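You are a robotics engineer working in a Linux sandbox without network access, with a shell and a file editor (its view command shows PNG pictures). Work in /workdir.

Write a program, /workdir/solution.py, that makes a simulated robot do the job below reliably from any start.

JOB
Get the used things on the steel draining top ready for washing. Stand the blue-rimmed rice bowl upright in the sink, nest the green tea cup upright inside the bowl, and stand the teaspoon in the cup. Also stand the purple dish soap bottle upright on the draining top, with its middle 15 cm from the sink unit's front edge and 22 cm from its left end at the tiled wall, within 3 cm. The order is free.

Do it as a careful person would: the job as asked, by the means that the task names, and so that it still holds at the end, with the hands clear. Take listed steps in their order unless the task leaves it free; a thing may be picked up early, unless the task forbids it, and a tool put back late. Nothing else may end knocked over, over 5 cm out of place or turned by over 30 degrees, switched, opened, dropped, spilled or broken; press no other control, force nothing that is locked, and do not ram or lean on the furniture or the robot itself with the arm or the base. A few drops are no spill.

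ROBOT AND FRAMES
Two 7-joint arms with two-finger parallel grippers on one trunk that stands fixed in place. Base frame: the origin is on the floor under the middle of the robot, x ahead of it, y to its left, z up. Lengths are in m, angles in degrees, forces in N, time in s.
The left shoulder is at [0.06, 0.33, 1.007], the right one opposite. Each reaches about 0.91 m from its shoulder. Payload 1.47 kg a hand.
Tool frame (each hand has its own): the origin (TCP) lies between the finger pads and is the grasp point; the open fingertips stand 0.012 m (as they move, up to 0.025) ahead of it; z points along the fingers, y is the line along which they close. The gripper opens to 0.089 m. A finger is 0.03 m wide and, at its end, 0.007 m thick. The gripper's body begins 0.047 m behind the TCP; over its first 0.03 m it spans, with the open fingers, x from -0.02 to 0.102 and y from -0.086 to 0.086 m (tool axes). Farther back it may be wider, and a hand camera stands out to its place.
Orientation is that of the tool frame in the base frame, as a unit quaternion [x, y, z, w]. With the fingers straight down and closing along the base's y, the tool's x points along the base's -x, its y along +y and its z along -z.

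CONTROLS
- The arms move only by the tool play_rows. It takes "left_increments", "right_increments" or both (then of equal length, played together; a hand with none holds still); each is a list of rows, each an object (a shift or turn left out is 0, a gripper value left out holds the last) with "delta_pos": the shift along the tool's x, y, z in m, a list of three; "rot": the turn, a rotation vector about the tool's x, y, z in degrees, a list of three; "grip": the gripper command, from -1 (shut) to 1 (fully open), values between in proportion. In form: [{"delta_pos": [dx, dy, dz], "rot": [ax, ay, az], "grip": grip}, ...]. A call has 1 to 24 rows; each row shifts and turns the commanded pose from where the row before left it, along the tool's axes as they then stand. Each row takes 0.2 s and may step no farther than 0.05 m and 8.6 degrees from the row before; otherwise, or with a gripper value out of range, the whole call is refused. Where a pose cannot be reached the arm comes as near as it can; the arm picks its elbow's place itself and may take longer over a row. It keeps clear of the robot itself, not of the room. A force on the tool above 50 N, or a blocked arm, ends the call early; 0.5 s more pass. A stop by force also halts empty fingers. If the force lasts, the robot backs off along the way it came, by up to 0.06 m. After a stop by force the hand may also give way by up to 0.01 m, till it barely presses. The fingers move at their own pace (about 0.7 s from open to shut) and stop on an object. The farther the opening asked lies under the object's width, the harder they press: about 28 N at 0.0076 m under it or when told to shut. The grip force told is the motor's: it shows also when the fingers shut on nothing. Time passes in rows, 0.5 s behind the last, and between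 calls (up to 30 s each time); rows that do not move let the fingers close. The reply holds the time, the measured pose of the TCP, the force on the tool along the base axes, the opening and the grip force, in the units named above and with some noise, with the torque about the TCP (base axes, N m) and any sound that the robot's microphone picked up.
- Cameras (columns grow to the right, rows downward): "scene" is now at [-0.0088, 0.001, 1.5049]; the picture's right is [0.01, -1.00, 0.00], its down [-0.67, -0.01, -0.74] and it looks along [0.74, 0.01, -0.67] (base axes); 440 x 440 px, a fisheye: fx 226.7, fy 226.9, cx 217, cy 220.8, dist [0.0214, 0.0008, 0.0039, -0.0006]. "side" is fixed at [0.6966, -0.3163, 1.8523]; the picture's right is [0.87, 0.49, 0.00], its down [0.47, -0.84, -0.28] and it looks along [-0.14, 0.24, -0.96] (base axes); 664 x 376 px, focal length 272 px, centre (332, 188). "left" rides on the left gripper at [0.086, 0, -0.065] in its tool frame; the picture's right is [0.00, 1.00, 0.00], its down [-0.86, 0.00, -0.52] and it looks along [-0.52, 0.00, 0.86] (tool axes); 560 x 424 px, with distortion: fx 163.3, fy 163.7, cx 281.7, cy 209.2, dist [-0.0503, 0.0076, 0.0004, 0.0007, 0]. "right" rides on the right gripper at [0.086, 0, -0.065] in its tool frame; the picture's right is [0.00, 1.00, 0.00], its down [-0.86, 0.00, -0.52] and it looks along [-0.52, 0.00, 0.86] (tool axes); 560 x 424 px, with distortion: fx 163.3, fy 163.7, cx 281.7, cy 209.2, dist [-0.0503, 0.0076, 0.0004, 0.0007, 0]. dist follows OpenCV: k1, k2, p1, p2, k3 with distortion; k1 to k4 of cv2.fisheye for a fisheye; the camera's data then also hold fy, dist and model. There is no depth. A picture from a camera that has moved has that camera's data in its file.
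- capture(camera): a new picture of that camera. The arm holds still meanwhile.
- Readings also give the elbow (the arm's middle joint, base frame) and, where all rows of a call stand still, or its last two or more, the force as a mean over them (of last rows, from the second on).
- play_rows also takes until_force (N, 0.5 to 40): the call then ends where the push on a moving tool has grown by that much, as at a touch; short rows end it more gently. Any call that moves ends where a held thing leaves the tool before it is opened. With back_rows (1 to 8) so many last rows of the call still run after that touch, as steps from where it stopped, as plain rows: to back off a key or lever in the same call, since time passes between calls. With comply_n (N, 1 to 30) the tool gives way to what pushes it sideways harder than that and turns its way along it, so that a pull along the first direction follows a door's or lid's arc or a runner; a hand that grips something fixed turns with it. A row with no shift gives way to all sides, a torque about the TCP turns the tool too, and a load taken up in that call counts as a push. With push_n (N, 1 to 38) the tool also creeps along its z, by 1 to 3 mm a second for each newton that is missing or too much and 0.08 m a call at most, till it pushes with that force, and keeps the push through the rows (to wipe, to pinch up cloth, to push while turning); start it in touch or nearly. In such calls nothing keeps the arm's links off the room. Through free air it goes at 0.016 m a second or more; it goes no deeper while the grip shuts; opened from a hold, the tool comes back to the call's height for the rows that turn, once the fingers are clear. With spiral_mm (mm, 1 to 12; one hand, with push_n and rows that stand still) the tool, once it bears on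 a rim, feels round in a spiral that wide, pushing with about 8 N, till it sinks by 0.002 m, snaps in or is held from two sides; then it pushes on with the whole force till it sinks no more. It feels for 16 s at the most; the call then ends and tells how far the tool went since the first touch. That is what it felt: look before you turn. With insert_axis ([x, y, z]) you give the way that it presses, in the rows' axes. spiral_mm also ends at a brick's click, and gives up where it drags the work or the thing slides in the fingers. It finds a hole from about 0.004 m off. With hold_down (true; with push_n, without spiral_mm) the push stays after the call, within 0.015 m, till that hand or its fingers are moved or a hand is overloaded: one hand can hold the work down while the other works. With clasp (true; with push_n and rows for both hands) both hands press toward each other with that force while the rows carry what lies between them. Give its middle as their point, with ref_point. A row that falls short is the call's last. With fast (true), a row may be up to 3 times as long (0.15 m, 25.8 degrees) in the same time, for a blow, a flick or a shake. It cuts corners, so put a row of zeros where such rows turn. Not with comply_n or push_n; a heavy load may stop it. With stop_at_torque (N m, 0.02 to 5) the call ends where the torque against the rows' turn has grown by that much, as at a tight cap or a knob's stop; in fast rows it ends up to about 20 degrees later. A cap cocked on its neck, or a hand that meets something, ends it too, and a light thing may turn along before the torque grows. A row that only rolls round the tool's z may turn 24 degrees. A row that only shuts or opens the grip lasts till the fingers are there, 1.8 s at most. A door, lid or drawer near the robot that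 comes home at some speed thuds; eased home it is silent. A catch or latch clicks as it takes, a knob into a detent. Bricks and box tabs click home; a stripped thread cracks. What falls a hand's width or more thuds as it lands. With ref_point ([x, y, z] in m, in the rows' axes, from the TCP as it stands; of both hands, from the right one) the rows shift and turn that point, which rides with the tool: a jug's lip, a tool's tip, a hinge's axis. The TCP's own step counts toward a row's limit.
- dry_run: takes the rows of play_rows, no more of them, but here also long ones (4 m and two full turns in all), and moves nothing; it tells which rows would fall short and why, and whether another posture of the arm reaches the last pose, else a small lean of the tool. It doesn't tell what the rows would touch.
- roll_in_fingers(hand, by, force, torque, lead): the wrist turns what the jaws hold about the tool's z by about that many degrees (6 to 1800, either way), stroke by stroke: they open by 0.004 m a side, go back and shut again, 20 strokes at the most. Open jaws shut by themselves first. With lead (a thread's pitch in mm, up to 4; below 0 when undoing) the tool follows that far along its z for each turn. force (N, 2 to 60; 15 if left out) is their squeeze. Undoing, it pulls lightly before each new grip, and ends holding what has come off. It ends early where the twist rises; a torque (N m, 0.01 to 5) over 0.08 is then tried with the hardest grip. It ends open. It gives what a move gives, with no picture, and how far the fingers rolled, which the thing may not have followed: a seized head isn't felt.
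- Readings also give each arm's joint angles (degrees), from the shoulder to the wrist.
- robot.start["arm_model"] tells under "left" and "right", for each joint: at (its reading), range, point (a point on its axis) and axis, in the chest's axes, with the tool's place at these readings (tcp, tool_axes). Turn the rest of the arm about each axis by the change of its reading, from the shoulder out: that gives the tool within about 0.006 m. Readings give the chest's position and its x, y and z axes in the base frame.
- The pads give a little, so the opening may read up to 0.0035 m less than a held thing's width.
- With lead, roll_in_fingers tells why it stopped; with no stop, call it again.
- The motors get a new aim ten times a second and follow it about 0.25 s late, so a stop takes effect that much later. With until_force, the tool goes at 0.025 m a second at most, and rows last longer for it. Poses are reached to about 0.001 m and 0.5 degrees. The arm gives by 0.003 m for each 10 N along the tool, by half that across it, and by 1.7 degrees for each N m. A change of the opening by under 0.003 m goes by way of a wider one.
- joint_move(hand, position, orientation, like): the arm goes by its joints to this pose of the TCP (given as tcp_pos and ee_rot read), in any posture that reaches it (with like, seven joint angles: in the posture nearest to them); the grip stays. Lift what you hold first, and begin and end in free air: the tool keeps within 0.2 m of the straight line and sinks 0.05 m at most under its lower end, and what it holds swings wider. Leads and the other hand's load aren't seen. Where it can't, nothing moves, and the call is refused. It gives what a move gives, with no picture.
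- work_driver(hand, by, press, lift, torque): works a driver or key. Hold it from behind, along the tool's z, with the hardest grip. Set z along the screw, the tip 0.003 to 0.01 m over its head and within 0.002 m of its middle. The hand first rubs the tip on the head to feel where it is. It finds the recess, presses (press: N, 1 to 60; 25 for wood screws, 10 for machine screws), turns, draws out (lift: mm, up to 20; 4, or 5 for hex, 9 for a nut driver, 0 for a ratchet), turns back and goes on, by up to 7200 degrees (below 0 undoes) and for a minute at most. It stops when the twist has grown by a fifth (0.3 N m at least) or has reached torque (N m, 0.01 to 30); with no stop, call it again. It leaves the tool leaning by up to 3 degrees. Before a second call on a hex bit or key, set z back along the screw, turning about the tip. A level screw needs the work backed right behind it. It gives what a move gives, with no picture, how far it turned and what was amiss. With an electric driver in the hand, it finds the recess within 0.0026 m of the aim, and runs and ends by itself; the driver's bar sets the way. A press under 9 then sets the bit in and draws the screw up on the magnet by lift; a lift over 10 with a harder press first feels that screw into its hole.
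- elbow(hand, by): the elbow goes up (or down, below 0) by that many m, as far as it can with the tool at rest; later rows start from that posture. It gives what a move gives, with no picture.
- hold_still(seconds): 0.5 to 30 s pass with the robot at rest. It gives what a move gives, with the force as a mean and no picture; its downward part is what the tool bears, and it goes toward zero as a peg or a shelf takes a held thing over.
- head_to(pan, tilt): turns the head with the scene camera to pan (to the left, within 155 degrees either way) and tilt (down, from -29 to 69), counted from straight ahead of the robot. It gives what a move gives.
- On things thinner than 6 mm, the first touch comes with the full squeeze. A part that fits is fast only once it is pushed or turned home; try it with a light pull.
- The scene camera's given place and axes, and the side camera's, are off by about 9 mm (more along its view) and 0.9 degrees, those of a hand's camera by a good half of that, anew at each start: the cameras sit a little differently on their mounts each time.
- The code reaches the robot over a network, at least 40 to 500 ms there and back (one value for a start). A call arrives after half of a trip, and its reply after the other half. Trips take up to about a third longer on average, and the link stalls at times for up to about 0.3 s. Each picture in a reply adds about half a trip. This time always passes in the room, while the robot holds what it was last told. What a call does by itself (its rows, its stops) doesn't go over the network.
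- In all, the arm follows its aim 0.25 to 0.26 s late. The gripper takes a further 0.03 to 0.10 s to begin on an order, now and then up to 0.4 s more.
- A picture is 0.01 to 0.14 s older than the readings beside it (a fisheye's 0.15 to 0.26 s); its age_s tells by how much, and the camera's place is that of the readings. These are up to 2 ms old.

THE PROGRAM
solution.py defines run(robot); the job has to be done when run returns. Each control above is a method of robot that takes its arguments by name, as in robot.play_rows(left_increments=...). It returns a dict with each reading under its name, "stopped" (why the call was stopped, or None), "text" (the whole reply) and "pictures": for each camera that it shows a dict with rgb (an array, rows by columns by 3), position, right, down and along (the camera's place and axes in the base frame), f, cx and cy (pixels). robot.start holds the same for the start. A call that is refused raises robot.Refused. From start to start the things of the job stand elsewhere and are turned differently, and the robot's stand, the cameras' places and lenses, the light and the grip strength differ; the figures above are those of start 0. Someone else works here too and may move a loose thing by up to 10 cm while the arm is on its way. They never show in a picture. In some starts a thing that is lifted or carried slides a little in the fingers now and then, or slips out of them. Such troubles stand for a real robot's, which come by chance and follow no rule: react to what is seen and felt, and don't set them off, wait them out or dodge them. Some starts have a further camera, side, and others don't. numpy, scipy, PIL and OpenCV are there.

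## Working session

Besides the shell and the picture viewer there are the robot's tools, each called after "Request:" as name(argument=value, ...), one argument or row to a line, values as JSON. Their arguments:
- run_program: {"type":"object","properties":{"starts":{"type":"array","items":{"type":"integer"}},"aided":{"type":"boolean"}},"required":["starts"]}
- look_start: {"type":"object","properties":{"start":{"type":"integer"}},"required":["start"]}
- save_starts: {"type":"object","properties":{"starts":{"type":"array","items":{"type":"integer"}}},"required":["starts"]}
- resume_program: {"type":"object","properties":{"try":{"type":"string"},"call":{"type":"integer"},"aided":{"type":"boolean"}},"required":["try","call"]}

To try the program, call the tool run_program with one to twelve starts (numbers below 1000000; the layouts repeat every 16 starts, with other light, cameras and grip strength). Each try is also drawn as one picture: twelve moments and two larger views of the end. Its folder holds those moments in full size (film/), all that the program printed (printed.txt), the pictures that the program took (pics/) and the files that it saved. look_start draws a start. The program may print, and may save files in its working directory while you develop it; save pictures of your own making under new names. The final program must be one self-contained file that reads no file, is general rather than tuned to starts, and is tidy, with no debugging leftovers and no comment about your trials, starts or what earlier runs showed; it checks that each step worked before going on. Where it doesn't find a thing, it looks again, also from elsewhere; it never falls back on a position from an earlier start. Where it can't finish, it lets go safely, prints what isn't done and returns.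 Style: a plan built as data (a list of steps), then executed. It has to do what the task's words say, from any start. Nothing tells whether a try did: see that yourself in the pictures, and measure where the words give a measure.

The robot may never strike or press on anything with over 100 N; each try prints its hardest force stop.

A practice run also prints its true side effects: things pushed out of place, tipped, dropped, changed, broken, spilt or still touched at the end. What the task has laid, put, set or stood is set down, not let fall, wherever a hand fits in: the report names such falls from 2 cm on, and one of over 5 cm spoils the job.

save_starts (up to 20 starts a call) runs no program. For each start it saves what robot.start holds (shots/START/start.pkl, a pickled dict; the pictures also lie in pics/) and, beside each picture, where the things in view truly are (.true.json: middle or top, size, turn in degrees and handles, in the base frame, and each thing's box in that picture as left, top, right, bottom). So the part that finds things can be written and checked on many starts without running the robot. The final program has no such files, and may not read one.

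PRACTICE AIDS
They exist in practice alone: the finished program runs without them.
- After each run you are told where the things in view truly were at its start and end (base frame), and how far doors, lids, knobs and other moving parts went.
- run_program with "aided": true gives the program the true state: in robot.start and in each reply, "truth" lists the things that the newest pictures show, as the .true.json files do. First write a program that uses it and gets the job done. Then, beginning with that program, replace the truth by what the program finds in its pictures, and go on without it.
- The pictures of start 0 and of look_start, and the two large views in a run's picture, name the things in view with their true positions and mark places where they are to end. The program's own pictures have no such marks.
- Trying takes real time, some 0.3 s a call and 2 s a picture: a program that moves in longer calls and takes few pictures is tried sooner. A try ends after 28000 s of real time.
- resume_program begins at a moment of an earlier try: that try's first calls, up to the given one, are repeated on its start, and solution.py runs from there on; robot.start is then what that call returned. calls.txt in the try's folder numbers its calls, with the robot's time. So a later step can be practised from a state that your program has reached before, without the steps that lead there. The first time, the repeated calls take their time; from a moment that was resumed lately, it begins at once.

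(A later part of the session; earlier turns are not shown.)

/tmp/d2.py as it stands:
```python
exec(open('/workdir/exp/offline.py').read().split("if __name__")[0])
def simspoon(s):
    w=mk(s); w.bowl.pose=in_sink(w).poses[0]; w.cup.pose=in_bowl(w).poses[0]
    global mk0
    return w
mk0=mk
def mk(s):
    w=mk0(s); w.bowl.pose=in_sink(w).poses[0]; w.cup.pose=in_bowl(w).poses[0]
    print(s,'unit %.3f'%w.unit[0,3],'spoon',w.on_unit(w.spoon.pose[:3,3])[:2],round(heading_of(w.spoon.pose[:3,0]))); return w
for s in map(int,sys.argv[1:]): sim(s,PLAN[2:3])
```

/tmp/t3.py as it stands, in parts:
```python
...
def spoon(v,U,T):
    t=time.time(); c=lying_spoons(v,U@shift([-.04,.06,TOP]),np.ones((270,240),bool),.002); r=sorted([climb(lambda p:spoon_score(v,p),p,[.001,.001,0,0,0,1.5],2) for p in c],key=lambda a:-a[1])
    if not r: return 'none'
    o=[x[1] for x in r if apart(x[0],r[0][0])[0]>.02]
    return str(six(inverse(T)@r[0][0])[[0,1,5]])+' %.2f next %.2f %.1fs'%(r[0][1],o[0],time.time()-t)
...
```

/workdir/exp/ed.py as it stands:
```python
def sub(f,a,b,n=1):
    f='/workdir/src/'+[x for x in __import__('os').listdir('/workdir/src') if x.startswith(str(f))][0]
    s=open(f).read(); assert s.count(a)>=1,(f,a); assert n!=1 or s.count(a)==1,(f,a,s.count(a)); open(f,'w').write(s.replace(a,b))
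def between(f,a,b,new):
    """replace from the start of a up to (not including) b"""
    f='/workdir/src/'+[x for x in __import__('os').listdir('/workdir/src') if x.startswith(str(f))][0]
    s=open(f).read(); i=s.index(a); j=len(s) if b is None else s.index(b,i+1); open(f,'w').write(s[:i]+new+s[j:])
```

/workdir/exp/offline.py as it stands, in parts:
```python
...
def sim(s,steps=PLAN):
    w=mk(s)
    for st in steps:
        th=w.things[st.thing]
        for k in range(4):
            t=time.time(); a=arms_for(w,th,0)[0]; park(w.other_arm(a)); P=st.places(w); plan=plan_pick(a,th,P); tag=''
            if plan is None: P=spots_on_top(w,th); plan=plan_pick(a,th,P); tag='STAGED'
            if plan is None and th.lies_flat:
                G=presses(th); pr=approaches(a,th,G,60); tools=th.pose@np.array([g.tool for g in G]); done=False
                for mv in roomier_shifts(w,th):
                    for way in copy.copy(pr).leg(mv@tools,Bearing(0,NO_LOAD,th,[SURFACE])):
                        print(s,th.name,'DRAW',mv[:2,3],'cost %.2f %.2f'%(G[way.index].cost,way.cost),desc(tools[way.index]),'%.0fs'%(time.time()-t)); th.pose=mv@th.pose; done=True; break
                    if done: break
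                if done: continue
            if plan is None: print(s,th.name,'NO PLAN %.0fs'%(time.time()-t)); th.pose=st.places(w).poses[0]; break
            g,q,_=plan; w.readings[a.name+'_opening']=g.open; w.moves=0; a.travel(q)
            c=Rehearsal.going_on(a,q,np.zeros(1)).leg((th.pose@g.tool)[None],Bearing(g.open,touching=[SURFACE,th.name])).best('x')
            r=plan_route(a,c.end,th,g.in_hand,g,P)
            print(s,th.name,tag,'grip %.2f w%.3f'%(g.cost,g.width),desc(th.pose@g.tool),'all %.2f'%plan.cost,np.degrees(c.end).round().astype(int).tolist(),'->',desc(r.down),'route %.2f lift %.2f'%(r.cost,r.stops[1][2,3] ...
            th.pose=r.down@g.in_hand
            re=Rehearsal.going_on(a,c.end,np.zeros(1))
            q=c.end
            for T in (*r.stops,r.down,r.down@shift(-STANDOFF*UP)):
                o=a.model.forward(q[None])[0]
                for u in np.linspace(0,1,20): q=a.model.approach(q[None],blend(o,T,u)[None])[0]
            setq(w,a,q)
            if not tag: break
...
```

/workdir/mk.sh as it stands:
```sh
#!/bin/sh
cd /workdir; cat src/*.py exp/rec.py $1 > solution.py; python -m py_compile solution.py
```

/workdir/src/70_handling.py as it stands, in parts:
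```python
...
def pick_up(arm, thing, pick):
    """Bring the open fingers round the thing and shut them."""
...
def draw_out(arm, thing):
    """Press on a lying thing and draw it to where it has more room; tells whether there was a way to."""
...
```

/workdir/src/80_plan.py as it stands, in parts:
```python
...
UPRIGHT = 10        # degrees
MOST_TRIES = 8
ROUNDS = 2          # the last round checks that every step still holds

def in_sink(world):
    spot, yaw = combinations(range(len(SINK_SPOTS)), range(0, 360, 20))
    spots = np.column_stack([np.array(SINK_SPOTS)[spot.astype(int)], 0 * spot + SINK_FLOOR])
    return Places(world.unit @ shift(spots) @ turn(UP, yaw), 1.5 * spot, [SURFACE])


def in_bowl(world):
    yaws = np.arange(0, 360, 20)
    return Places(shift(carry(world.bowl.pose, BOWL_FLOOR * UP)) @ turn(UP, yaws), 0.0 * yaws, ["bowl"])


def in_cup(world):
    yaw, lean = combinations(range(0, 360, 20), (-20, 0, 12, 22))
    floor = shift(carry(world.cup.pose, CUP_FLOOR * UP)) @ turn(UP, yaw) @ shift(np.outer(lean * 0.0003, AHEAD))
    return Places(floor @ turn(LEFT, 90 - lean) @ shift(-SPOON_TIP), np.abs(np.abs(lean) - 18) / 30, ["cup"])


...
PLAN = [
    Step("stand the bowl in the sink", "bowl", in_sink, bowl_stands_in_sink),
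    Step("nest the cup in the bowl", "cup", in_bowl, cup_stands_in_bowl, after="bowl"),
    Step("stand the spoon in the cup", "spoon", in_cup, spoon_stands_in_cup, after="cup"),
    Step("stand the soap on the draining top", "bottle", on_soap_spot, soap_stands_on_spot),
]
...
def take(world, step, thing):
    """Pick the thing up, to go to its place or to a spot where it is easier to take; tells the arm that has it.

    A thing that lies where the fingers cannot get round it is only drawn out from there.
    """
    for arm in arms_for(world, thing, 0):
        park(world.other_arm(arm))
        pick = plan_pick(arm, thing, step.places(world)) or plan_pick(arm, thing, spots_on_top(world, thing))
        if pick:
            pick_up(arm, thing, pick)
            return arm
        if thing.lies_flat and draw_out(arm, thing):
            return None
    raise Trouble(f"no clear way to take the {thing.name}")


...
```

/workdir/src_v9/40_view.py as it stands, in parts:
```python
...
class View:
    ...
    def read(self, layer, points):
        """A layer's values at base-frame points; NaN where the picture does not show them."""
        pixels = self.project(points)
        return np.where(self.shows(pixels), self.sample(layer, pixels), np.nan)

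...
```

```bash
cd /workdir; python - <<'E'
exec(open('/workdir/exp/ed.py').read())
sub(80,'''        if pick:
            pick_up(arm, thing, pick)
            return arm
        if thing.lies_flat and draw_out(arm, thing):
            return None
''','''        if thing.lies_flat and (pick is None or pick.cost > CRAMPED) and draw_out(arm, thing):
            return None
        if pick:
            pick_up(arm, thing, pick)
            return arm
''')
sub(80,"A thing that lies where the fingers cannot get round it is only drawn out from there.","A thing that lies where the hand has too little room is only drawn out from there.")
sub(80,"MOST_TRIES = 8\n","CRAMPED = 3.3       # cost of a pick that is better made elsewhere\nMOST_TRIES = 10\n")
s=open('/workdir/exp/offline.py').read()
s=s.replace("if plan is None and th.lies_flat:","if (plan is None or plan.cost>CRAMPED) and th.lies_flat:")
open('/workdir/exp/offline.py','w').write(s)
E
cat > /tmp/d17.py <<'E'
exec(open('/workdir/exp/offline.py').read().split("if __name__")[0])
mk0=mk
def mk(s):
    w=mk0(s); w.bowl.pose=in_sink(w).poses[0]; w.cup.pose=in_bowl(w).poses[0]; w.spoon.pose=in_cup(w).poses[3]; return w
for s in map(int,sys.argv[1:]): sim(s,PLAN[3:])
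E
(python /tmp/d17.py 0 1 2 3 4 5 6 7 > /tmp/a.txt 2>&1 & python /tmp/d17.py 8 9 10 11 12 13 14 15 > /tmp/b.txt 2>&1; wait); cat /tmp/a.txt /tmp/b.txt | cut -c1-190;  (python /tmp/d2.py 0 3 > /tmp/a.txt 2>&1 & python /tmp/d2.py 9 15 > /tmp/b.txt 2>&1; wait); cat /tmp/a.txt /tmp/b.txt | cut -c1-190
```

```text
0 bottle  grip 2.00 w0.026 h 130 tilt 59 all 3.69 [1, 31, -2, 91, -78, 41, -75] -> h-165 tilt 59 route 1.11 lift 0.02 jm 1 6s
1 bottle  grip 0.10 w0.058 h 117 tilt 45 all 2.05 [8, 34, -11, 88, -49, 46, -87] -> h-150 tilt 45 route 1.31 lift 0.02 jm 1 5s
2 bottle  grip 2.00 w0.026 h -61 tilt 59 all 3.93 [3, 53, 1, 55, -67, 60, 95] -> h  25 tilt 59 route 1.14 lift 0.02 jm 3 4s
3 bottle  grip 2.00 w0.026 h  86 tilt 59 all 3.88 [-5, 11, 15, 116, -60, 84, -51] -> h-140 tilt 59 route 1.40 lift 0.02 jm 1 6s
4 bottle  grip 0.27 w0.058 h 101 tilt 59 all 2.54 [-3, 23, 10, 107, -72, 70, -55] -> h-150 tilt 59 route 1.53 lift 0.02 jm 2 7s
5 bottle  grip 0.37 w0.058 h -90 tilt 45 all 2.75 [13, 37, -13, 79, -39, 72, 108] -> h  29 tilt 45 route 1.45 lift 0.02 jm 4 7s
6 bottle  grip 0.27 w0.040 h -55 tilt 59 all 2.45 [3, 36, -4, 88, -77, 45, 110] -> h  20 tilt 59 route 1.25 lift 0.02 jm 3 5s
7 bottle  grip 0.37 w0.040 h  86 tilt 45 all 2.88 [1, 38, 4, 75, -48, 80, -67] -> h-160 tilt 45 route 1.32 lift 0.09 jm 2 6s
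8 bottle  grip 0.00 w0.058 h 142 tilt 59 all 1.82 [10, 35, -18, 93, -85, 22, -69] -> h-170 tilt 59 route 1.11 lift 0.02 jm 1 5s
9 bottle  grip 2.00 w0.026 h -53 tilt 59 all 3.60 [6, 37, -6, 82, -71, 45, 102] -> h  19 tilt 59 route 0.98 lift 0.02 jm 3 5s
10 bottle  grip 0.27 w0.058 h -76 tilt 59 all 3.31 [4, 44, 1, 75, -67, 69, 112] -> h  30 tilt 59 route 1.65 lift 0.09 jm 3 8s
11 bottle  grip 2.00 w0.026 h 129 tilt 59 all 3.53 [10, 29, -13, 95, -75, 38, -74] -> h-160 tilt 59 route 1.02 lift 0.02 jm 1 5s
12 bottle  grip 2.10 w0.026 h -52 tilt 45 all 3.92 [16, 28, -16, 92, -45, 43, 85] -> h  30 tilt 45 route 1.30 lift 0.02 jm 3 6s
13 bottle  grip 2.00 w0.026 h 126 tilt 59 all 4.18 [7, 26, -8, 99, -77, 42, -71] -> h-160 tilt 59 route 1.39 lift 0.02 jm 2 6s
14 bottle  grip 0.00 w0.058 h -62 tilt 59 all 2.14 [7, 36, -6, 89, -73, 52, 112] -> h   9 tilt 59 route 1.29 lift 0.02 jm 3 5s
15 bottle  grip 2.00 w0.026 h -84 tilt 59 all 3.86 [3, 26, 5, 96, -65, 77, 120] -> h  19 tilt 59 route 1.20 lift 0.02 jm 4 5s
0 unit 0.345 spoon [0.063 0.428] -140
0 spoon DRAW [ 0.05   -0.0866] cost 0.30 0.72 h 180 tilt 30 4s
0 spoon  grip 0.37 w0.008 h-140 tilt 12 all 4.56 [49, 13, -55, 131, 22, 54, -162] -> h  80 tilt 56 route 2.33 lift 0.02 jm 2 7s
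3 unit 0.245 spoon [0.175 0.449] 178
3 spoon DRAW [-0.035  -0.0606] cost 0.30 0.85 h   0 tilt 29 1s
3 spoon  grip 0.22 w0.008 h 178 tilt 12 all 2.96 [-100, -18, 91, 140, 20, 54, 154] -> h 100 tilt 56 route 2.01 lift 0.02 jm 2 6s
9 unit 0.345 spoon [0.119 0.391] -17
9 spoon DRAW [-0.0346 -0.02  ] cost 0.00 0.72 h -19 tilt  0 6s
9 spoon  grip 0.37 w0.008 h -17 tilt 12 all 2.88 [-32, -12, 26, 158, 26, 24, -46] -> h  59 tilt 56 route 1.90 lift 0.02 jm 2 6s
15 unit 0.295 spoon [0.235 0.435] 157
15 spoon DRAW [-0.   -0.07] cost 0.30 0.74 h  20 tilt 30 6s
15 spoon  grip 0.08 w0.008 h 157 tilt 19 all 2.16 [12, 29, -14, 100, -1, 70, 157] -> h  80 tilt 48 route 1.61 lift 0.02 jm 3 6s
```

```bash
cd /workdir; ./mk.sh
```

```text
(no output)
```

Request:
run_program(
  starts=[32,35,47,41,42,34,40,43],
  aided=true,
)

```text
start 32: the program ran to its end; ended at 510 s after 262 calls; force stops 1, the hardest at 50 N; side effects: none; picture: runs/012_start32/film.png
truly, at the start (base frame, m): used rice bowl middle [0.495, 0.213, 0.831], turned -95.0 degrees; sink bowl top [0.59, -0.146, 0.64], turned -90.0 degrees; tea cup middle [0.625, 0.22, 0.839], turned -101.0 degrees; teaspoon middle [0.408, 0.428, 0.802], turned -140.0 degrees; dish soap bottle middle [0.781, -0.453, 0.894], turned -5.0 degrees; draining top top [0.55, 0.32, 0.8], turned -90.0 degrees; heater outlet lever middle [0.652, -0.124, 0.94], turned to 0.0 degrees (shut 0.0, open 70.0); heater outlet hose middle [0.711, -0.022, 0.988], turned to 0.0 degrees (shut 0.0, open 40.0); heater ignition button middle [0.738, 0.05, 1.093], slid to -0.0 (shut 0.0, open 0.005); heater temperature dial middle [0.753, 0.05, 1.093], turned to 100.0 degrees (shut 0.0, open 200.0); net sponge middle [0.514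, -0.472, 1.163], turned -85.0 degrees; heater capacity slider middle [0.782, 0.083, 1.018], slid to 0.032 (shut 0.0, open 0.032)
truly, at the end (base frame, m): used rice bowl middle [0.517, -0.101, 0.671], turned -136.0 degrees; sink bowl top [0.59, -0.146, 0.64], turned -90.0 degrees; tea cup middle [0.518, -0.102, 0.687], turned -99.0 degrees; teaspoon middle [0.515, -0.123, 0.711], turned 78.0 degrees; dish soap bottle middle [0.504, 0.282, 0.894], turned 80.0 degrees; draining top top [0.55, 0.32, 0.8], turned -90.0 degrees; net sponge middle [0.514, -0.472, 1.163], turned -85.0 degrees
truly, parts that move: heater outlet lever turns from 0 (shut) to 70 (open) degrees: 0 at the start, 0 to 0 on the way, 0 at the end; heater outlet hose turns from 0 (shut) to 40 (open) degrees: 0 at the start, 0 to 0 on the way, 0 at the end; heater ignition button slides from 0 (shut) to 5 (open) mm: -0 at the start, -0 to -0 on the way, -0 at the end; heater temperature dial turns from 0 (shut) to 200 (open) degrees: 100 at the start, 100 to 100 on the way, 100 at the end; heater capacity slider slides from 0 (shut) to 32 (open) mm: 32 at the start, 32 to 32 on the way, 32 at the end; cold tap spout turns from 0 (shut) to 100 (open) degrees: 0 at the start, 0 to 0 on the way, 0 at the end; heater water valve turns from 0 (shut) to 180 (open) degrees: 180 at the start, 180 to 180 on the way, 180 at the end; cold tap handle turns from 0 (shut) to 150 (open) degrees: 0 at the start, 0 to 0 on the way, 0 at the end
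stand the spoon in the cup: no clear way to carry the spoon
stand the spoon in the cup: no clear way to carry the spoon
stand the spoon in the cup: the spoon met something above its place
stand the spoon in the cup: no clear way to carry the spoon
Done: stand the bowl in the sink
Done: nest the cup in the bowl
Done: stand the spoon in the cup
Done: stand the soap on the draining top

start 35: the program ran to its end; ended at 401 s after 190 calls; force stops 0; side effects: none; picture: runs/012_start35/film.png
truly, at the start (base frame, m): used rice bowl middle [0.3, 0.35, 0.831], turned 82.0 degrees; sink bowl top [0.49, -0.146, 0.64], turned -90.0 degrees; tea cup middle [0.516, 0.236, 0.839], turned 146.0 degrees; teaspoon middle [0.42, 0.449, 0.802], turned 178.0 degrees; dish soap bottle middle [0.525, -0.468, 0.894], turned 146.0 degrees; draining top top [0.45, 0.32, 0.8], turned -90.0 degrees; heater ignition button middle [0.638, 0.05, 1.093], slid to -0.0 (shut 0.0, open 0.005); heater outlet lever middle [0.552, -0.124, 0.94], turned to 0.0 degrees (shut 0.0, open 70.0); heater outlet hose middle [0.611, -0.022, 0.988], turned to 0.0 degrees (shut 0.0, open 40.0); heater temperature dial middle [0.653, 0.05, 1.093], turned to 100.0 degrees (shut 0.0, open 200.0); microfibre cloth middle [0.623, 0.334, 1.404], its own corners [[0.551, 0.297, 1.324], [0.691, 0.356, 1.332], [0.69, 0.372, 1.337], [0.544, 0.318, 1.341]], 9% lying open; microfibre cloth middle [0.622, 0.334, 1.408], its own corners [[0.566, 0.276, 1.33], [0.69, 0.352, 1.329], [0.68, 0.376, 1.332], [0.544, 0.338, 1.34]], 15% lying open; heater capacity slider middle [0.682, 0.083, 1.018], slid to 0.032 (shut 0.0, open 0.032); heater battery drawer middle [0.729, 0.225, 1.076], slid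 to 0.0 (shut 0.0, open 0.085); lower rail arm middle [0.657, 0.35, 1.44], turned to 0.0 degrees (shut 0.0, open 50.0)
truly, at the end (base frame, m): used rice bowl middle [0.417, -0.099, 0.671], turned 16.0 degrees; sink bowl top [0.49, -0.146, 0.64], turned -90.0 degrees; tea cup middle [0.418, -0.099, 0.687], turned 140.0 degrees; teaspoon middle [0.409, -0.118, 0.711], turned 60.0 degrees; dish soap bottle middle [0.405, 0.284, 0.894], turned -100.0 degrees; draining top top [0.45, 0.32, 0.8], turned -90.0 degrees; net sponge middle [0.414, -0.472, 1.163], turned -85.0 degrees
truly, parts that move: heater ignition button slides from 0 (shut) to 5 (open) mm: -0 at the start, -0 to -0 on the way, -0 at the end; heater outlet lever turns from 0 (shut) to 70 (open) degrees: 0 at the start, 0 to 0 on the way, 0 at the end; heater outlet hose turns from 0 (shut) to 40 (open) degrees: 0 at the start, 0 to 0 on the way, 0 at the end; heater temperature dial turns from 0 (shut) to 200 (open) degrees: 100 at the start, 100 to 100 on the way, 100 at the end; heater capacity slider slides from 0 (shut) to 32 (open) mm: 32 at the start, 32 to 32 on the way, 32 at the end; heater battery drawer slides from 0 (shut) to 85 (open) mm: 0 at the start, 0 to 0 on the way, 0 at the end; lower rail arm turns from 0 (shut) to 50 (open) degrees: 0 at the start, 0 to 0 on the way, 0 at the end; cold tap spout turns from 0 (shut) to 100 (open) degrees: 0 at the start, 0 to 0 on the way, 0 at the end
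stand the soap on the draining top: no clear way to the bottle
Done: stand the bowl in the sink
Done: nest the cup in the bowl
Done: stand the spoon in the cup
Done: stand the soap on the draining top

start 47: the program ran to its end; ended at 545 s after 290 calls; force stops 0; side effects: none; picture: runs/012_start47/film.png
truly, at the start (base frame, m): used rice bowl middle [0.375, 0.379, 0.831], turned -2.0 degrees; sink bowl top [0.54, -0.146, 0.64], turned -90.0 degrees; tea cup middle [0.464, 0.21, 0.839], turned 23.0 degrees; teaspoon middle [0.53, 0.435, 0.802], turned 157.0 degrees; dish soap bottle middle [0.649, -0.463, 0.894], turned 156.0 degrees; draining top top [0.5, 0.32, 0.8], turned -90.0 degrees; heater outlet lever middle [0.602, -0.124, 0.94], turned to 0.0 degrees (shut 0.0, open 70.0); heater outlet hose middle [0.661, -0.022, 0.988], turned to 0.0 degrees (shut 0.0, open 40.0); heater gas cock middle [0.75, 0.42, 1.007], turned to 90.0 degrees (shut 0.0, open 90.0); heater ignition button middle [0.688, 0.05, 1.093], slid to -0.0 (shut 0.0, open 0.005); heater temperature dial middle [0.703, 0.05, 1.093], turned to 100.0 degrees (shut 0.0, open 200.0); heater battery drawer middle [0.779, 0.225, 1.076], slid to 0.0 (shut 0.0, open 0.085); microfibre cloth middle [0.673, 0.334, 1.404], its own corners [[0.601, 0.297, 1.324], [0.741, 0.356, 1.332], [0.74, 0.372, 1.337], [0.594, 0.318, 1.341]], 9% lying open; spare gas cock middle [0.75, 0.332, 0.897], turned to 0.0 degrees (shut 0.0, open 90.0); microfibre cloth middle [0.672, 0.334, 1.408], its own corners [[0.616, 0.276, 1.33], [0.74, 0.352, 1.329], [0.73, 0.376, 1.332], [0.594, 0.338, 1.34]], 15% lying open; heater capacity slider middle [0.732, 0.083, 1.018], slid to 0.032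 (shut 0.0, open 0.032)
truly, at the end (base frame, m): used rice bowl middle [0.47, -0.104, 0.671], turned -20.0 degrees; sink bowl top [0.54, -0.146, 0.64], turned -90.0 degrees; tea cup middle [0.469, -0.102, 0.687], turned 28.0 degrees; teaspoon middle [0.47, -0.126, 0.714], turned 97.0 degrees; dish soap bottle middle [0.448, 0.267, 0.894], turned -85.0 degrees; draining top top [0.5, 0.32, 0.8], turned -90.0 degrees; net sponge middle [0.464, -0.472, 1.163], turned -85.0 degrees
truly, parts that move: heater outlet lever turns from 0 (shut) to 70 (open) degrees: 0 at the start, 0 to 0 on the way, 0 at the end; heater outlet hose turns from 0 (shut) to 40 (open) degrees: 0 at the start, 0 to 0 on the way, 0 at the end; heater gas cock turns from 0 (shut) to 90 (open) degrees: 90 at the start, 90 to 90 on the way, 90 at the end; heater ignition button slides from 0 (shut) to 5 (open) mm: -0 at the start, -0 to -0 on the way, -0 at the end; heater temperature dial turns from 0 (shut) to 200 (open) degrees: 100 at the start, 100 to 100 on the way, 100 at the end; heater battery drawer slides from 0 (shut) to 85 (open) mm: 0 at the start, 0 to 0 on the way, 0 at the end; spare gas cock turns from 0 (shut) to 90 (open) degrees: 0 at the start, 0 to 0 on the way, 0 at the end; heater capacity slider slides from 0 (shut) to 32 (open) mm: 32 at the start, 32 to 32 on the way, 32 at the end
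stand the soap on the draining top: the bottle is not where it was
stand the soap on the draining top: the bottle met something above its place
stand the soap on the draining top: the bottle met something above its place
stand the soap on the draining top: the bottle met something above its place
stand the soap on the draining top: the bottle met something above its place
stand the soap on the draining top: the bottle met something above its place
stand the soap on the draining top: the bottle met something above its place
stand the soap on the draining top: the bottle met something above its place
stand the soap on the draining top: the bottle met something above its place
Done: stand the bowl in the sink
Done: nest the cup in the bowl
Done: stand the spoon in the cup
Done: stand the soap on the draining top

start 41: the program ran to its end; ended at 435 s after 199 calls; force stops 0; side effects: none; picture: runs/012_start41/film.png
truly, at the start (base frame, m): used rice bowl middle [0.42, 0.248, 0.831], turned 170.0 degrees; sink bowl top [0.59, -0.146, 0.64], turned -90.0 degrees; tea cup middle [0.581, 0.191, 0.839], turned 12.0 degrees; teaspoon middle [0.464, 0.391, 0.802], turned -17.0 degrees; dish soap bottle middle [0.805, -0.443, 0.894], turned 67.0 degrees; draining top top [0.55, 0.32, 0.8], turned -90.0 degrees; heater outlet lever middle [0.652, -0.124, 0.94], turned to 0.0 degrees (shut 0.0, open 70.0); heater ignition button middle [0.738, 0.05, 1.093], slid to -0.0 (shut 0.0, open 0.005); heater outlet hose middle [0.711, -0.021, 0.988], turned to 0.0 degrees (shut 0.0, open 40.0); net sponge middle [0.515, -0.472, 1.163], turned -85.0 degrees; heater temperature dial middle [0.753, 0.05, 1.093], turned to 100.0 degrees (shut 0.0,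 open 200.0); heater capacity slider middle [0.782, 0.083, 1.018], slid to 0.032 (shut 0.0, open 0.032); heater battery drawer middle [0.829, 0.225, 1.076], slid to 0.0 (shut 0.0, open 0.085)
truly, at the end (base frame, m): used rice bowl middle [0.516, -0.099, 0.671], turned 167.0 degrees; sink bowl top [0.59, -0.146, 0.64], turned -90.0 degrees; tea cup middle [0.516, -0.101, 0.687], turned 16.0 degrees; teaspoon middle [0.509, -0.122, 0.712], turned 66.0 degrees; dish soap bottle middle [0.498, 0.271, 0.894], turned 121.0 degrees; draining top top [0.55, 0.32, 0.8], turned -90.0 degrees; net sponge middle [0.515, -0.472, 1.163], turned -85.0 degrees
truly, parts that move: heater outlet lever turns from 0 (shut) to 70 (open) degrees: 0 at the start, 0 to 0 on the way, 0 at the end; heater ignition button slides from 0 (shut) to 5 (open) mm: -0 at the start, -0 to -0 on the way, -0 at the end; heater outlet hose turns from 0 (shut) to 40 (open) degrees: 0 at the start, 0 to 0 on the way, 0 at the end; heater temperature dial turns from 0 (shut) to 200 (open) degrees: 100 at the start, 100 to 100 on the way, 100 at the end; heater capacity slider slides from 0 (shut) to 32 (open) mm: 32 at the start, 32 to 32 on the way, 32 at the end; heater battery drawer slides from 0 (shut) to 85 (open) mm: 0 at the start, 0 to 0 on the way, 0 at the end; cold tap spout turns from 0 (shut) to 100 (open) degrees: 0 at the start, 0 to 0 on the way, 0 at the end; heater water valve turns from 0 (shut) to 180 (open) degrees: 180 at the start, 180 to 180 on the way, 180 at the end
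nest the cup in the bowl: the fingers did not get hold of the cup
Done: stand the bowl in the sink
Done: nest the cup in the bowl
Done: stand the spoon in the cup
Done: stand the soap on the draining top

start 42: the program ran to its end; ended at 775 s after 415 calls; force stops 0; side effects: dish soap tipped; dish soap is still touched; picture: runs/012_start42/film.png
truly, at the start (base frame, m): used rice bowl middle [0.463, 0.373, 0.831], turned 45.0 degrees; sink bowl top [0.59, -0.146, 0.64], turned -90.0 degrees; tea cup middle [0.4, 0.173, 0.839], turned 70.0 degrees; teaspoon middle [0.64, 0.372, 0.802], turned -88.0 degrees; dish soap bottle middle [0.756, -0.473, 0.894], turned -166.0 degrees; draining top top [0.55, 0.32, 0.8], turned -90.0 degrees; heater outlet lever middle [0.652, -0.124, 0.94], turned to 0.0 degrees (shut 0.0, open 70.0); heater outlet hose middle [0.711, -0.022, 0.988], turned to 0.0 degrees (shut 0.0, open 40.0); heater ignition button middle [0.738, 0.05, 1.093], slid to -0.0 (shut 0.0, open 0.005); heater temperature dial middle [0.753, 0.05, 1.093], turned to 100.0 degrees (shut 0.0, open 200.0); heater capacity slider middle [0.782, 0.083, 1.018], slid to 0.032 (shut 0.0, open 0.032)
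truly, at the end (base frame, m): used rice bowl middle [0.518, -0.102, 0.671], turned -18.0 degrees; sink bowl top [0.59, -0.146, 0.64], turned -90.0 degrees; tea cup middle [0.518, -0.103, 0.687], turned 56.0 degrees; teaspoon middle [0.506, -0.12, 0.711], turned 60.0 degrees; dish soap bottle middle [0.222, 0.287, 1.208], turned -30.0 degrees; draining top top [0.55, 0.32, 0.8], turned -90.0 degrees; net sponge middle [0.514, -0.472, 1.163], turned -85.0 degrees
truly, parts that move: heater outlet lever turns from 0 (shut) to 70 (open) degrees: 0 at the start, 0 to 0 on the way, 0 at the end; heater outlet hose turns from 0 (shut) to 40 (open) degrees: 0 at the start, 0 to 0 on the way, 0 at the end; heater ignition button slides from 0 (shut) to 5 (open) mm: -0 at the start, -0 to -0 on the way, -0 at the end; heater temperature dial turns from 0 (shut) to 200 (open) degrees: 100 at the start, 100 to 100 on the way, 100 at the end; heater capacity slider slides from 0 (shut) to 32 (open) mm: 32 at the start, 32 to 32 on the way, 32 at the end; cold tap spout turns from 0 (shut) to 100 (open) degrees: 0 at the start, 0 to 0 on the way, 0 at the end; heater water valve turns from 0 (shut) to 180 (open) degrees: 180 at the start, 180 to 180 on the way, 180 at the end; cold tap handle turns from 0 (shut) to 150 (open) degrees: 0 at the start, 0 to 0 on the way, 0 at the end
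stand the soap on the draining top: the bottle met something above its place
stand the soap on the draining top: the bottle met something above its place
stand the soap on the draining top: the bottle met something above its place
stand the soap on the draining top: the bottle met something above its place
stand the soap on the draining top: the bottle met something above its place
stand the soap on the draining top: the bottle met something above its place
stand the soap on the draining top: the bottle met something above its place
stand the soap on the draining top: the bottle met something above its place
stand the soap on the draining top: the bottle met something above its place
stand the soap on the draining top: the bottle met something above its place
free_hands: the bottle met something above its place
free_hands: the bottle met something above its place
free_hands: the bottle met something above its place
free_hands: the bottle met something above its place
free_hands: the bottle met something above its place
free_hands: the bottle met something above its place
free_hands: the bottle met something above its place
free_hands: the bottle met something above its place
free_hands: the bottle met something above its place
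free_hands: the bottle met something above its place
free_hands: the bottle met something above its place
free_hands: the bottle met something above its place
Not done: stand the bowl in the sink
Not done: nest the cup in the bowl
Not done: stand the spoon in the cup
Not done: stand the soap on the draining top

start 34: the program ran to its end; ended at 313 s after 165 calls; force stops 0; side effects: none; picture: runs/012_start34/film.png
truly, at the start (base frame, m): used rice bowl middle [0.471, 0.423, 0.831], turned -81.0 degrees; sink bowl top [0.64, -0.146, 0.64], turned -90.0 degrees; tea cup middle [0.757, 0.245, 0.839], turned 8.0 degrees; teaspoon middle [0.578, 0.287, 0.802], turned -3.0 degrees; dish soap bottle middle [0.845, -0.455, 0.894], turned -107.0 degrees; draining top top [0.6, 0.32, 0.8], turned -90.0 degrees; heater outlet lever middle [0.702, -0.124, 0.94], turned to 0.0 degrees (shut 0.0, open 70.0); heater outlet hose middle [0.761, -0.021, 0.988], turned to 0.0 degrees (shut 0.0, open 40.0); heater ignition button middle [0.788, 0.05, 1.093], slid to -0.0 (shut 0.0, open 0.005); net sponge middle [0.565, -0.472, 1.163], turned -85.0 degrees; heater temperature dial middle [0.803, 0.05, 1.093], turned to 100.0 degrees (shut 0.0, open 200.0)
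truly, at the end (base frame, m): used rice bowl middle [0.567, -0.097, 0.671], turned -162.0 degrees; sink bowl top [0.64, -0.146, 0.64], turned -90.0 degrees; tea cup middle [0.568, -0.096, 0.687], turned -45.0 degrees; teaspoon middle [0.564, -0.117, 0.711], turned 80.0 degrees; dish soap bottle middle [0.553, 0.279, 0.894], turned -20.0 degrees; draining top top [0.6, 0.32, 0.8], turned -90.0 degrees; net sponge middle [0.565, -0.472, 1.163], turned -85.0 degrees
truly, parts that move: heater outlet lever turns from 0 (shut) to 70 (open) degrees: 0 at the start, 0 to 0 on the way, 0 at the end; heater outlet hose turns from 0 (shut) to 40 (open) degrees: 0 at the start, 0 to 0 on the way, 0 at the end; heater ignition button slides from 0 (shut) to 5 (open) mm: -0 at the start, -0 to -0 on the way, -0 at the end; heater temperature dial turns from 0 (shut) to 200 (open) degrees: 100 at the start, 100 to 100 on the way, 100 at the end; cold tap spout turns from 0 (shut) to 100 (open) degrees: 0 at the start, 0 to 0 on the way, 0 at the end; cold tap handle turns from 0 (shut) to 150 (open) degrees: 0 at the start, 0 to 0 on the way, 0 at the end; heater capacity slider slides from 0 (shut) to 32 (open) mm: 32 at the start, 32 to 32 on the way, 32 at the end; heater water valve turns from 0 (shut) to 180 (open) degrees: 180 at the start, 180 to 180 on the way, 180 at the end
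Done: stand the bowl in the sink
Done: nest the cup in the bowl
Done: stand the spoon in the cup
Done: stand the soap on the draining top

start 40: the program ran to its end; ended at 327 s after 170 calls; force stops 0; side effects: none; picture: runs/012_start40/film.png
truly, at the start (base frame, m): used rice bowl middle [0.435, 0.21, 0.831], turned -119.0 degrees; sink bowl top [0.59, -0.146, 0.64], turned -90.0 degrees; tea cup middle [0.642, 0.27, 0.839], turned 104.0 degrees; teaspoon middle [0.441, 0.387, 0.802], turned 132.0 degrees; dish soap bottle middle [0.795, -0.438, 0.894], turned -128.0 degrees; draining top top [0.55, 0.32, 0.8], turned -90.0 degrees; heater outlet lever middle [0.652, -0.124, 0.94], turned to 0.0 degrees (shut 0.0, open 70.0); heater outlet hose middle [0.711, -0.022, 0.988], turned to 0.0 degrees (shut 0.0, open 40.0); heater ignition button middle [0.738, 0.05, 1.093], slid to -0.0 (shut 0.0, open 0.005); heater temperature dial middle [0.753, 0.05, 1.093], turned to 100.0 degrees (shut 0.0, open 200.0); net sponge middle [0.514, -0.472, 1.163], turned -85.0 degrees; microfibre cloth middle [0.723, 0.334, 1.404], its own corners [[0.651, 0.297, 1.324], [0.791, 0.356, 1.332], [0.79, 0.372, 1.337], [0.644, 0.318, 1.341]], 9% lying open; microfibre cloth middle [0.722, 0.334, 1.408], its own corners [[0.666, 0.276, 1.33], [0.79, 0.352, 1.329], [0.78, 0.376, 1.332], [0.644, 0.338, 1.34]], 15% lying open
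truly, at the end (base frame, m): used rice bowl middle [0.516, -0.104, 0.671], turned -162.0 degrees; sink bowl top [0.59, -0.146, 0.64], turned -90.0 degrees; tea cup middle [0.517, -0.104, 0.687], turned 107.0 degrees; teaspoon middle [0.513, -0.123, 0.709], turned 79.0 degrees; dish soap bottle middle [0.492, 0.269, 0.894], turned -83.0 degrees; draining top top [0.55, 0.32, 0.8], turned -90.0 degrees; net sponge middle [0.514, -0.472, 1.163], turned -85.0 degrees
truly, parts that move: heater outlet lever turns from 0 (shut) to 70 (open) degrees: 0 at the start, 0 to 0 on the way, 0 at the end; heater outlet hose turns from 0 (shut) to 40 (open) degrees: 0 at the start, 0 to 0 on the way, 0 at the end; heater ignition button slides from 0 (shut) to 5 (open) mm: -0 at the start, -0 to -0 on the way, -0 at the end; heater temperature dial turns from 0 (shut) to 200 (open) degrees: 100 at the start, 100 to 100 on the way, 100 at the end; heater capacity slider slides from 0 (shut) to 32 (open) mm: 32 at the start, 32 to 32 on the way, 32 at the end; cold tap spout turns from 0 (shut) to 100 (open) degrees: 0 at the start, 0 to 0 on the way, 0 at the end; cold tap handle turns from 0 (shut) to 150 (open) degrees: 0 at the start, 0 to 0 on the way, 0 at the end; heater water valve turns from 0 (shut) to 180 (open) degrees: 180 at the start, 180 to 180 on the way, 180 at the end
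nest the cup in the bowl: the cup is not where it was
Done: stand the bowl in the sink
Done: nest the cup in the bowl
Done: stand the spoon in the cup
Done: stand the soap on the draining top

start 43: the program ran to its end; ended at 372 s after 197 calls; force stops 0; side effects: none; picture: runs/012_start43/film.png
truly, at the start (base frame, m): used rice bowl middle [0.414, 0.397, 0.831], turned 134.0 degrees; sink bowl top [0.59, -0.146, 0.64], turned -90.0 degrees; tea cup middle [0.683, 0.191, 0.839], turned 114.0 degrees; teaspoon middle [0.535, 0.395, 0.802], turned -98.0 degrees; dish soap bottle middle [0.767, -0.447, 0.894], turned -110.0 degrees; draining top top [0.55, 0.32, 0.8], turned -90.0 degrees; heater outlet lever middle [0.652, -0.124, 0.94], turned to 0.0 degrees (shut 0.0, open 70.0); heater outlet hose middle [0.711, -0.022, 0.988], turned to 0.0 degrees (shut 0.0, open 40.0); heater ignition button middle [0.738, 0.05, 1.093], slid to -0.0 (shut 0.0, open 0.005); heater temperature dial middle [0.753, 0.05, 1.093], turned to 100.0 degrees (shut 0.0, open 200.0); microfibre cloth middle [0.723, 0.334, 1.404], its own corners [[0.651, 0.297, 1.324], [0.791, 0.356, 1.332], [0.79, 0.372, 1.337], [0.644, 0.318, 1.341]], 9% lying open; microfibre cloth middle [0.722, 0.334, 1.408], its own corners [[0.666, 0.276, 1.33], [0.79, 0.352, 1.329], [0.78, 0.376, 1.332], [0.644, 0.338, 1.34]], 15% lying open; net sponge middle [0.514, -0.472, 1.163], turned -85.0 degrees; heater capacity slider middle [0.782, 0.083, 1.018], slid to 0.032 (shut 0.0, open 0.032); heater gas cock middle [0.8, 0.42, 1.007], turned to 90.0 degrees (shut 0.0, open 90.0)
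truly, at the end (base frame, m): used rice bowl middle [0.517, -0.101, 0.671], turned 107.0 degrees; sink bowl top [0.59, -0.146, 0.64], turned -90.0 degrees; tea cup middle [0.516, -0.102, 0.687], turned 73.0 degrees; teaspoon middle [0.505, -0.121, 0.712], turned 59.0 degrees; dish soap bottle middle [0.494, 0.276, 0.894], turned -23.0 degrees; draining top top [0.55, 0.32, 0.8], turned -90.0 degrees; net sponge middle [0.514, -0.472, 1.163], turned -85.0 degrees
truly, parts that move: heater outlet lever turns from 0 (shut) to 70 (open) degrees: 0 at the start, 0 to 0 on the way, 0 at the end; heater outlet hose turns from 0 (shut) to 40 (open) degrees: 0 at the start, 0 to 0 on the way, 0 at the end; heater ignition button slides from 0 (shut) to 5 (open) mm: -0 at the start, -0 to -0 on the way, -0 at the end; heater temperature dial turns from 0 (shut) to 200 (open) degrees: 100 at the start, 100 to 100 on the way, 100 at the end; heater capacity slider slides from 0 (shut) to 32 (open) mm: 32 at the start, 32 to 32 on the way, 32 at the end; heater gas cock turns from 0 (shut) to 90 (open) degrees: 90 at the start, 90 to 90 on the way, 90 at the end; cold tap spout turns from 0 (shut) to 100 (open) degrees: 0 at the start, 0 to 0 on the way, 0 at the end; heater water valve turns from 0 (shut) to 180 (open) degrees: 180 at the start, 180 to 180 on the way, 180 at the end
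Done: stand the bowl in the sink
Done: nest the cup in the bowl
Done: stand the spoon in the cup
Done: stand the soap on the draining top
```

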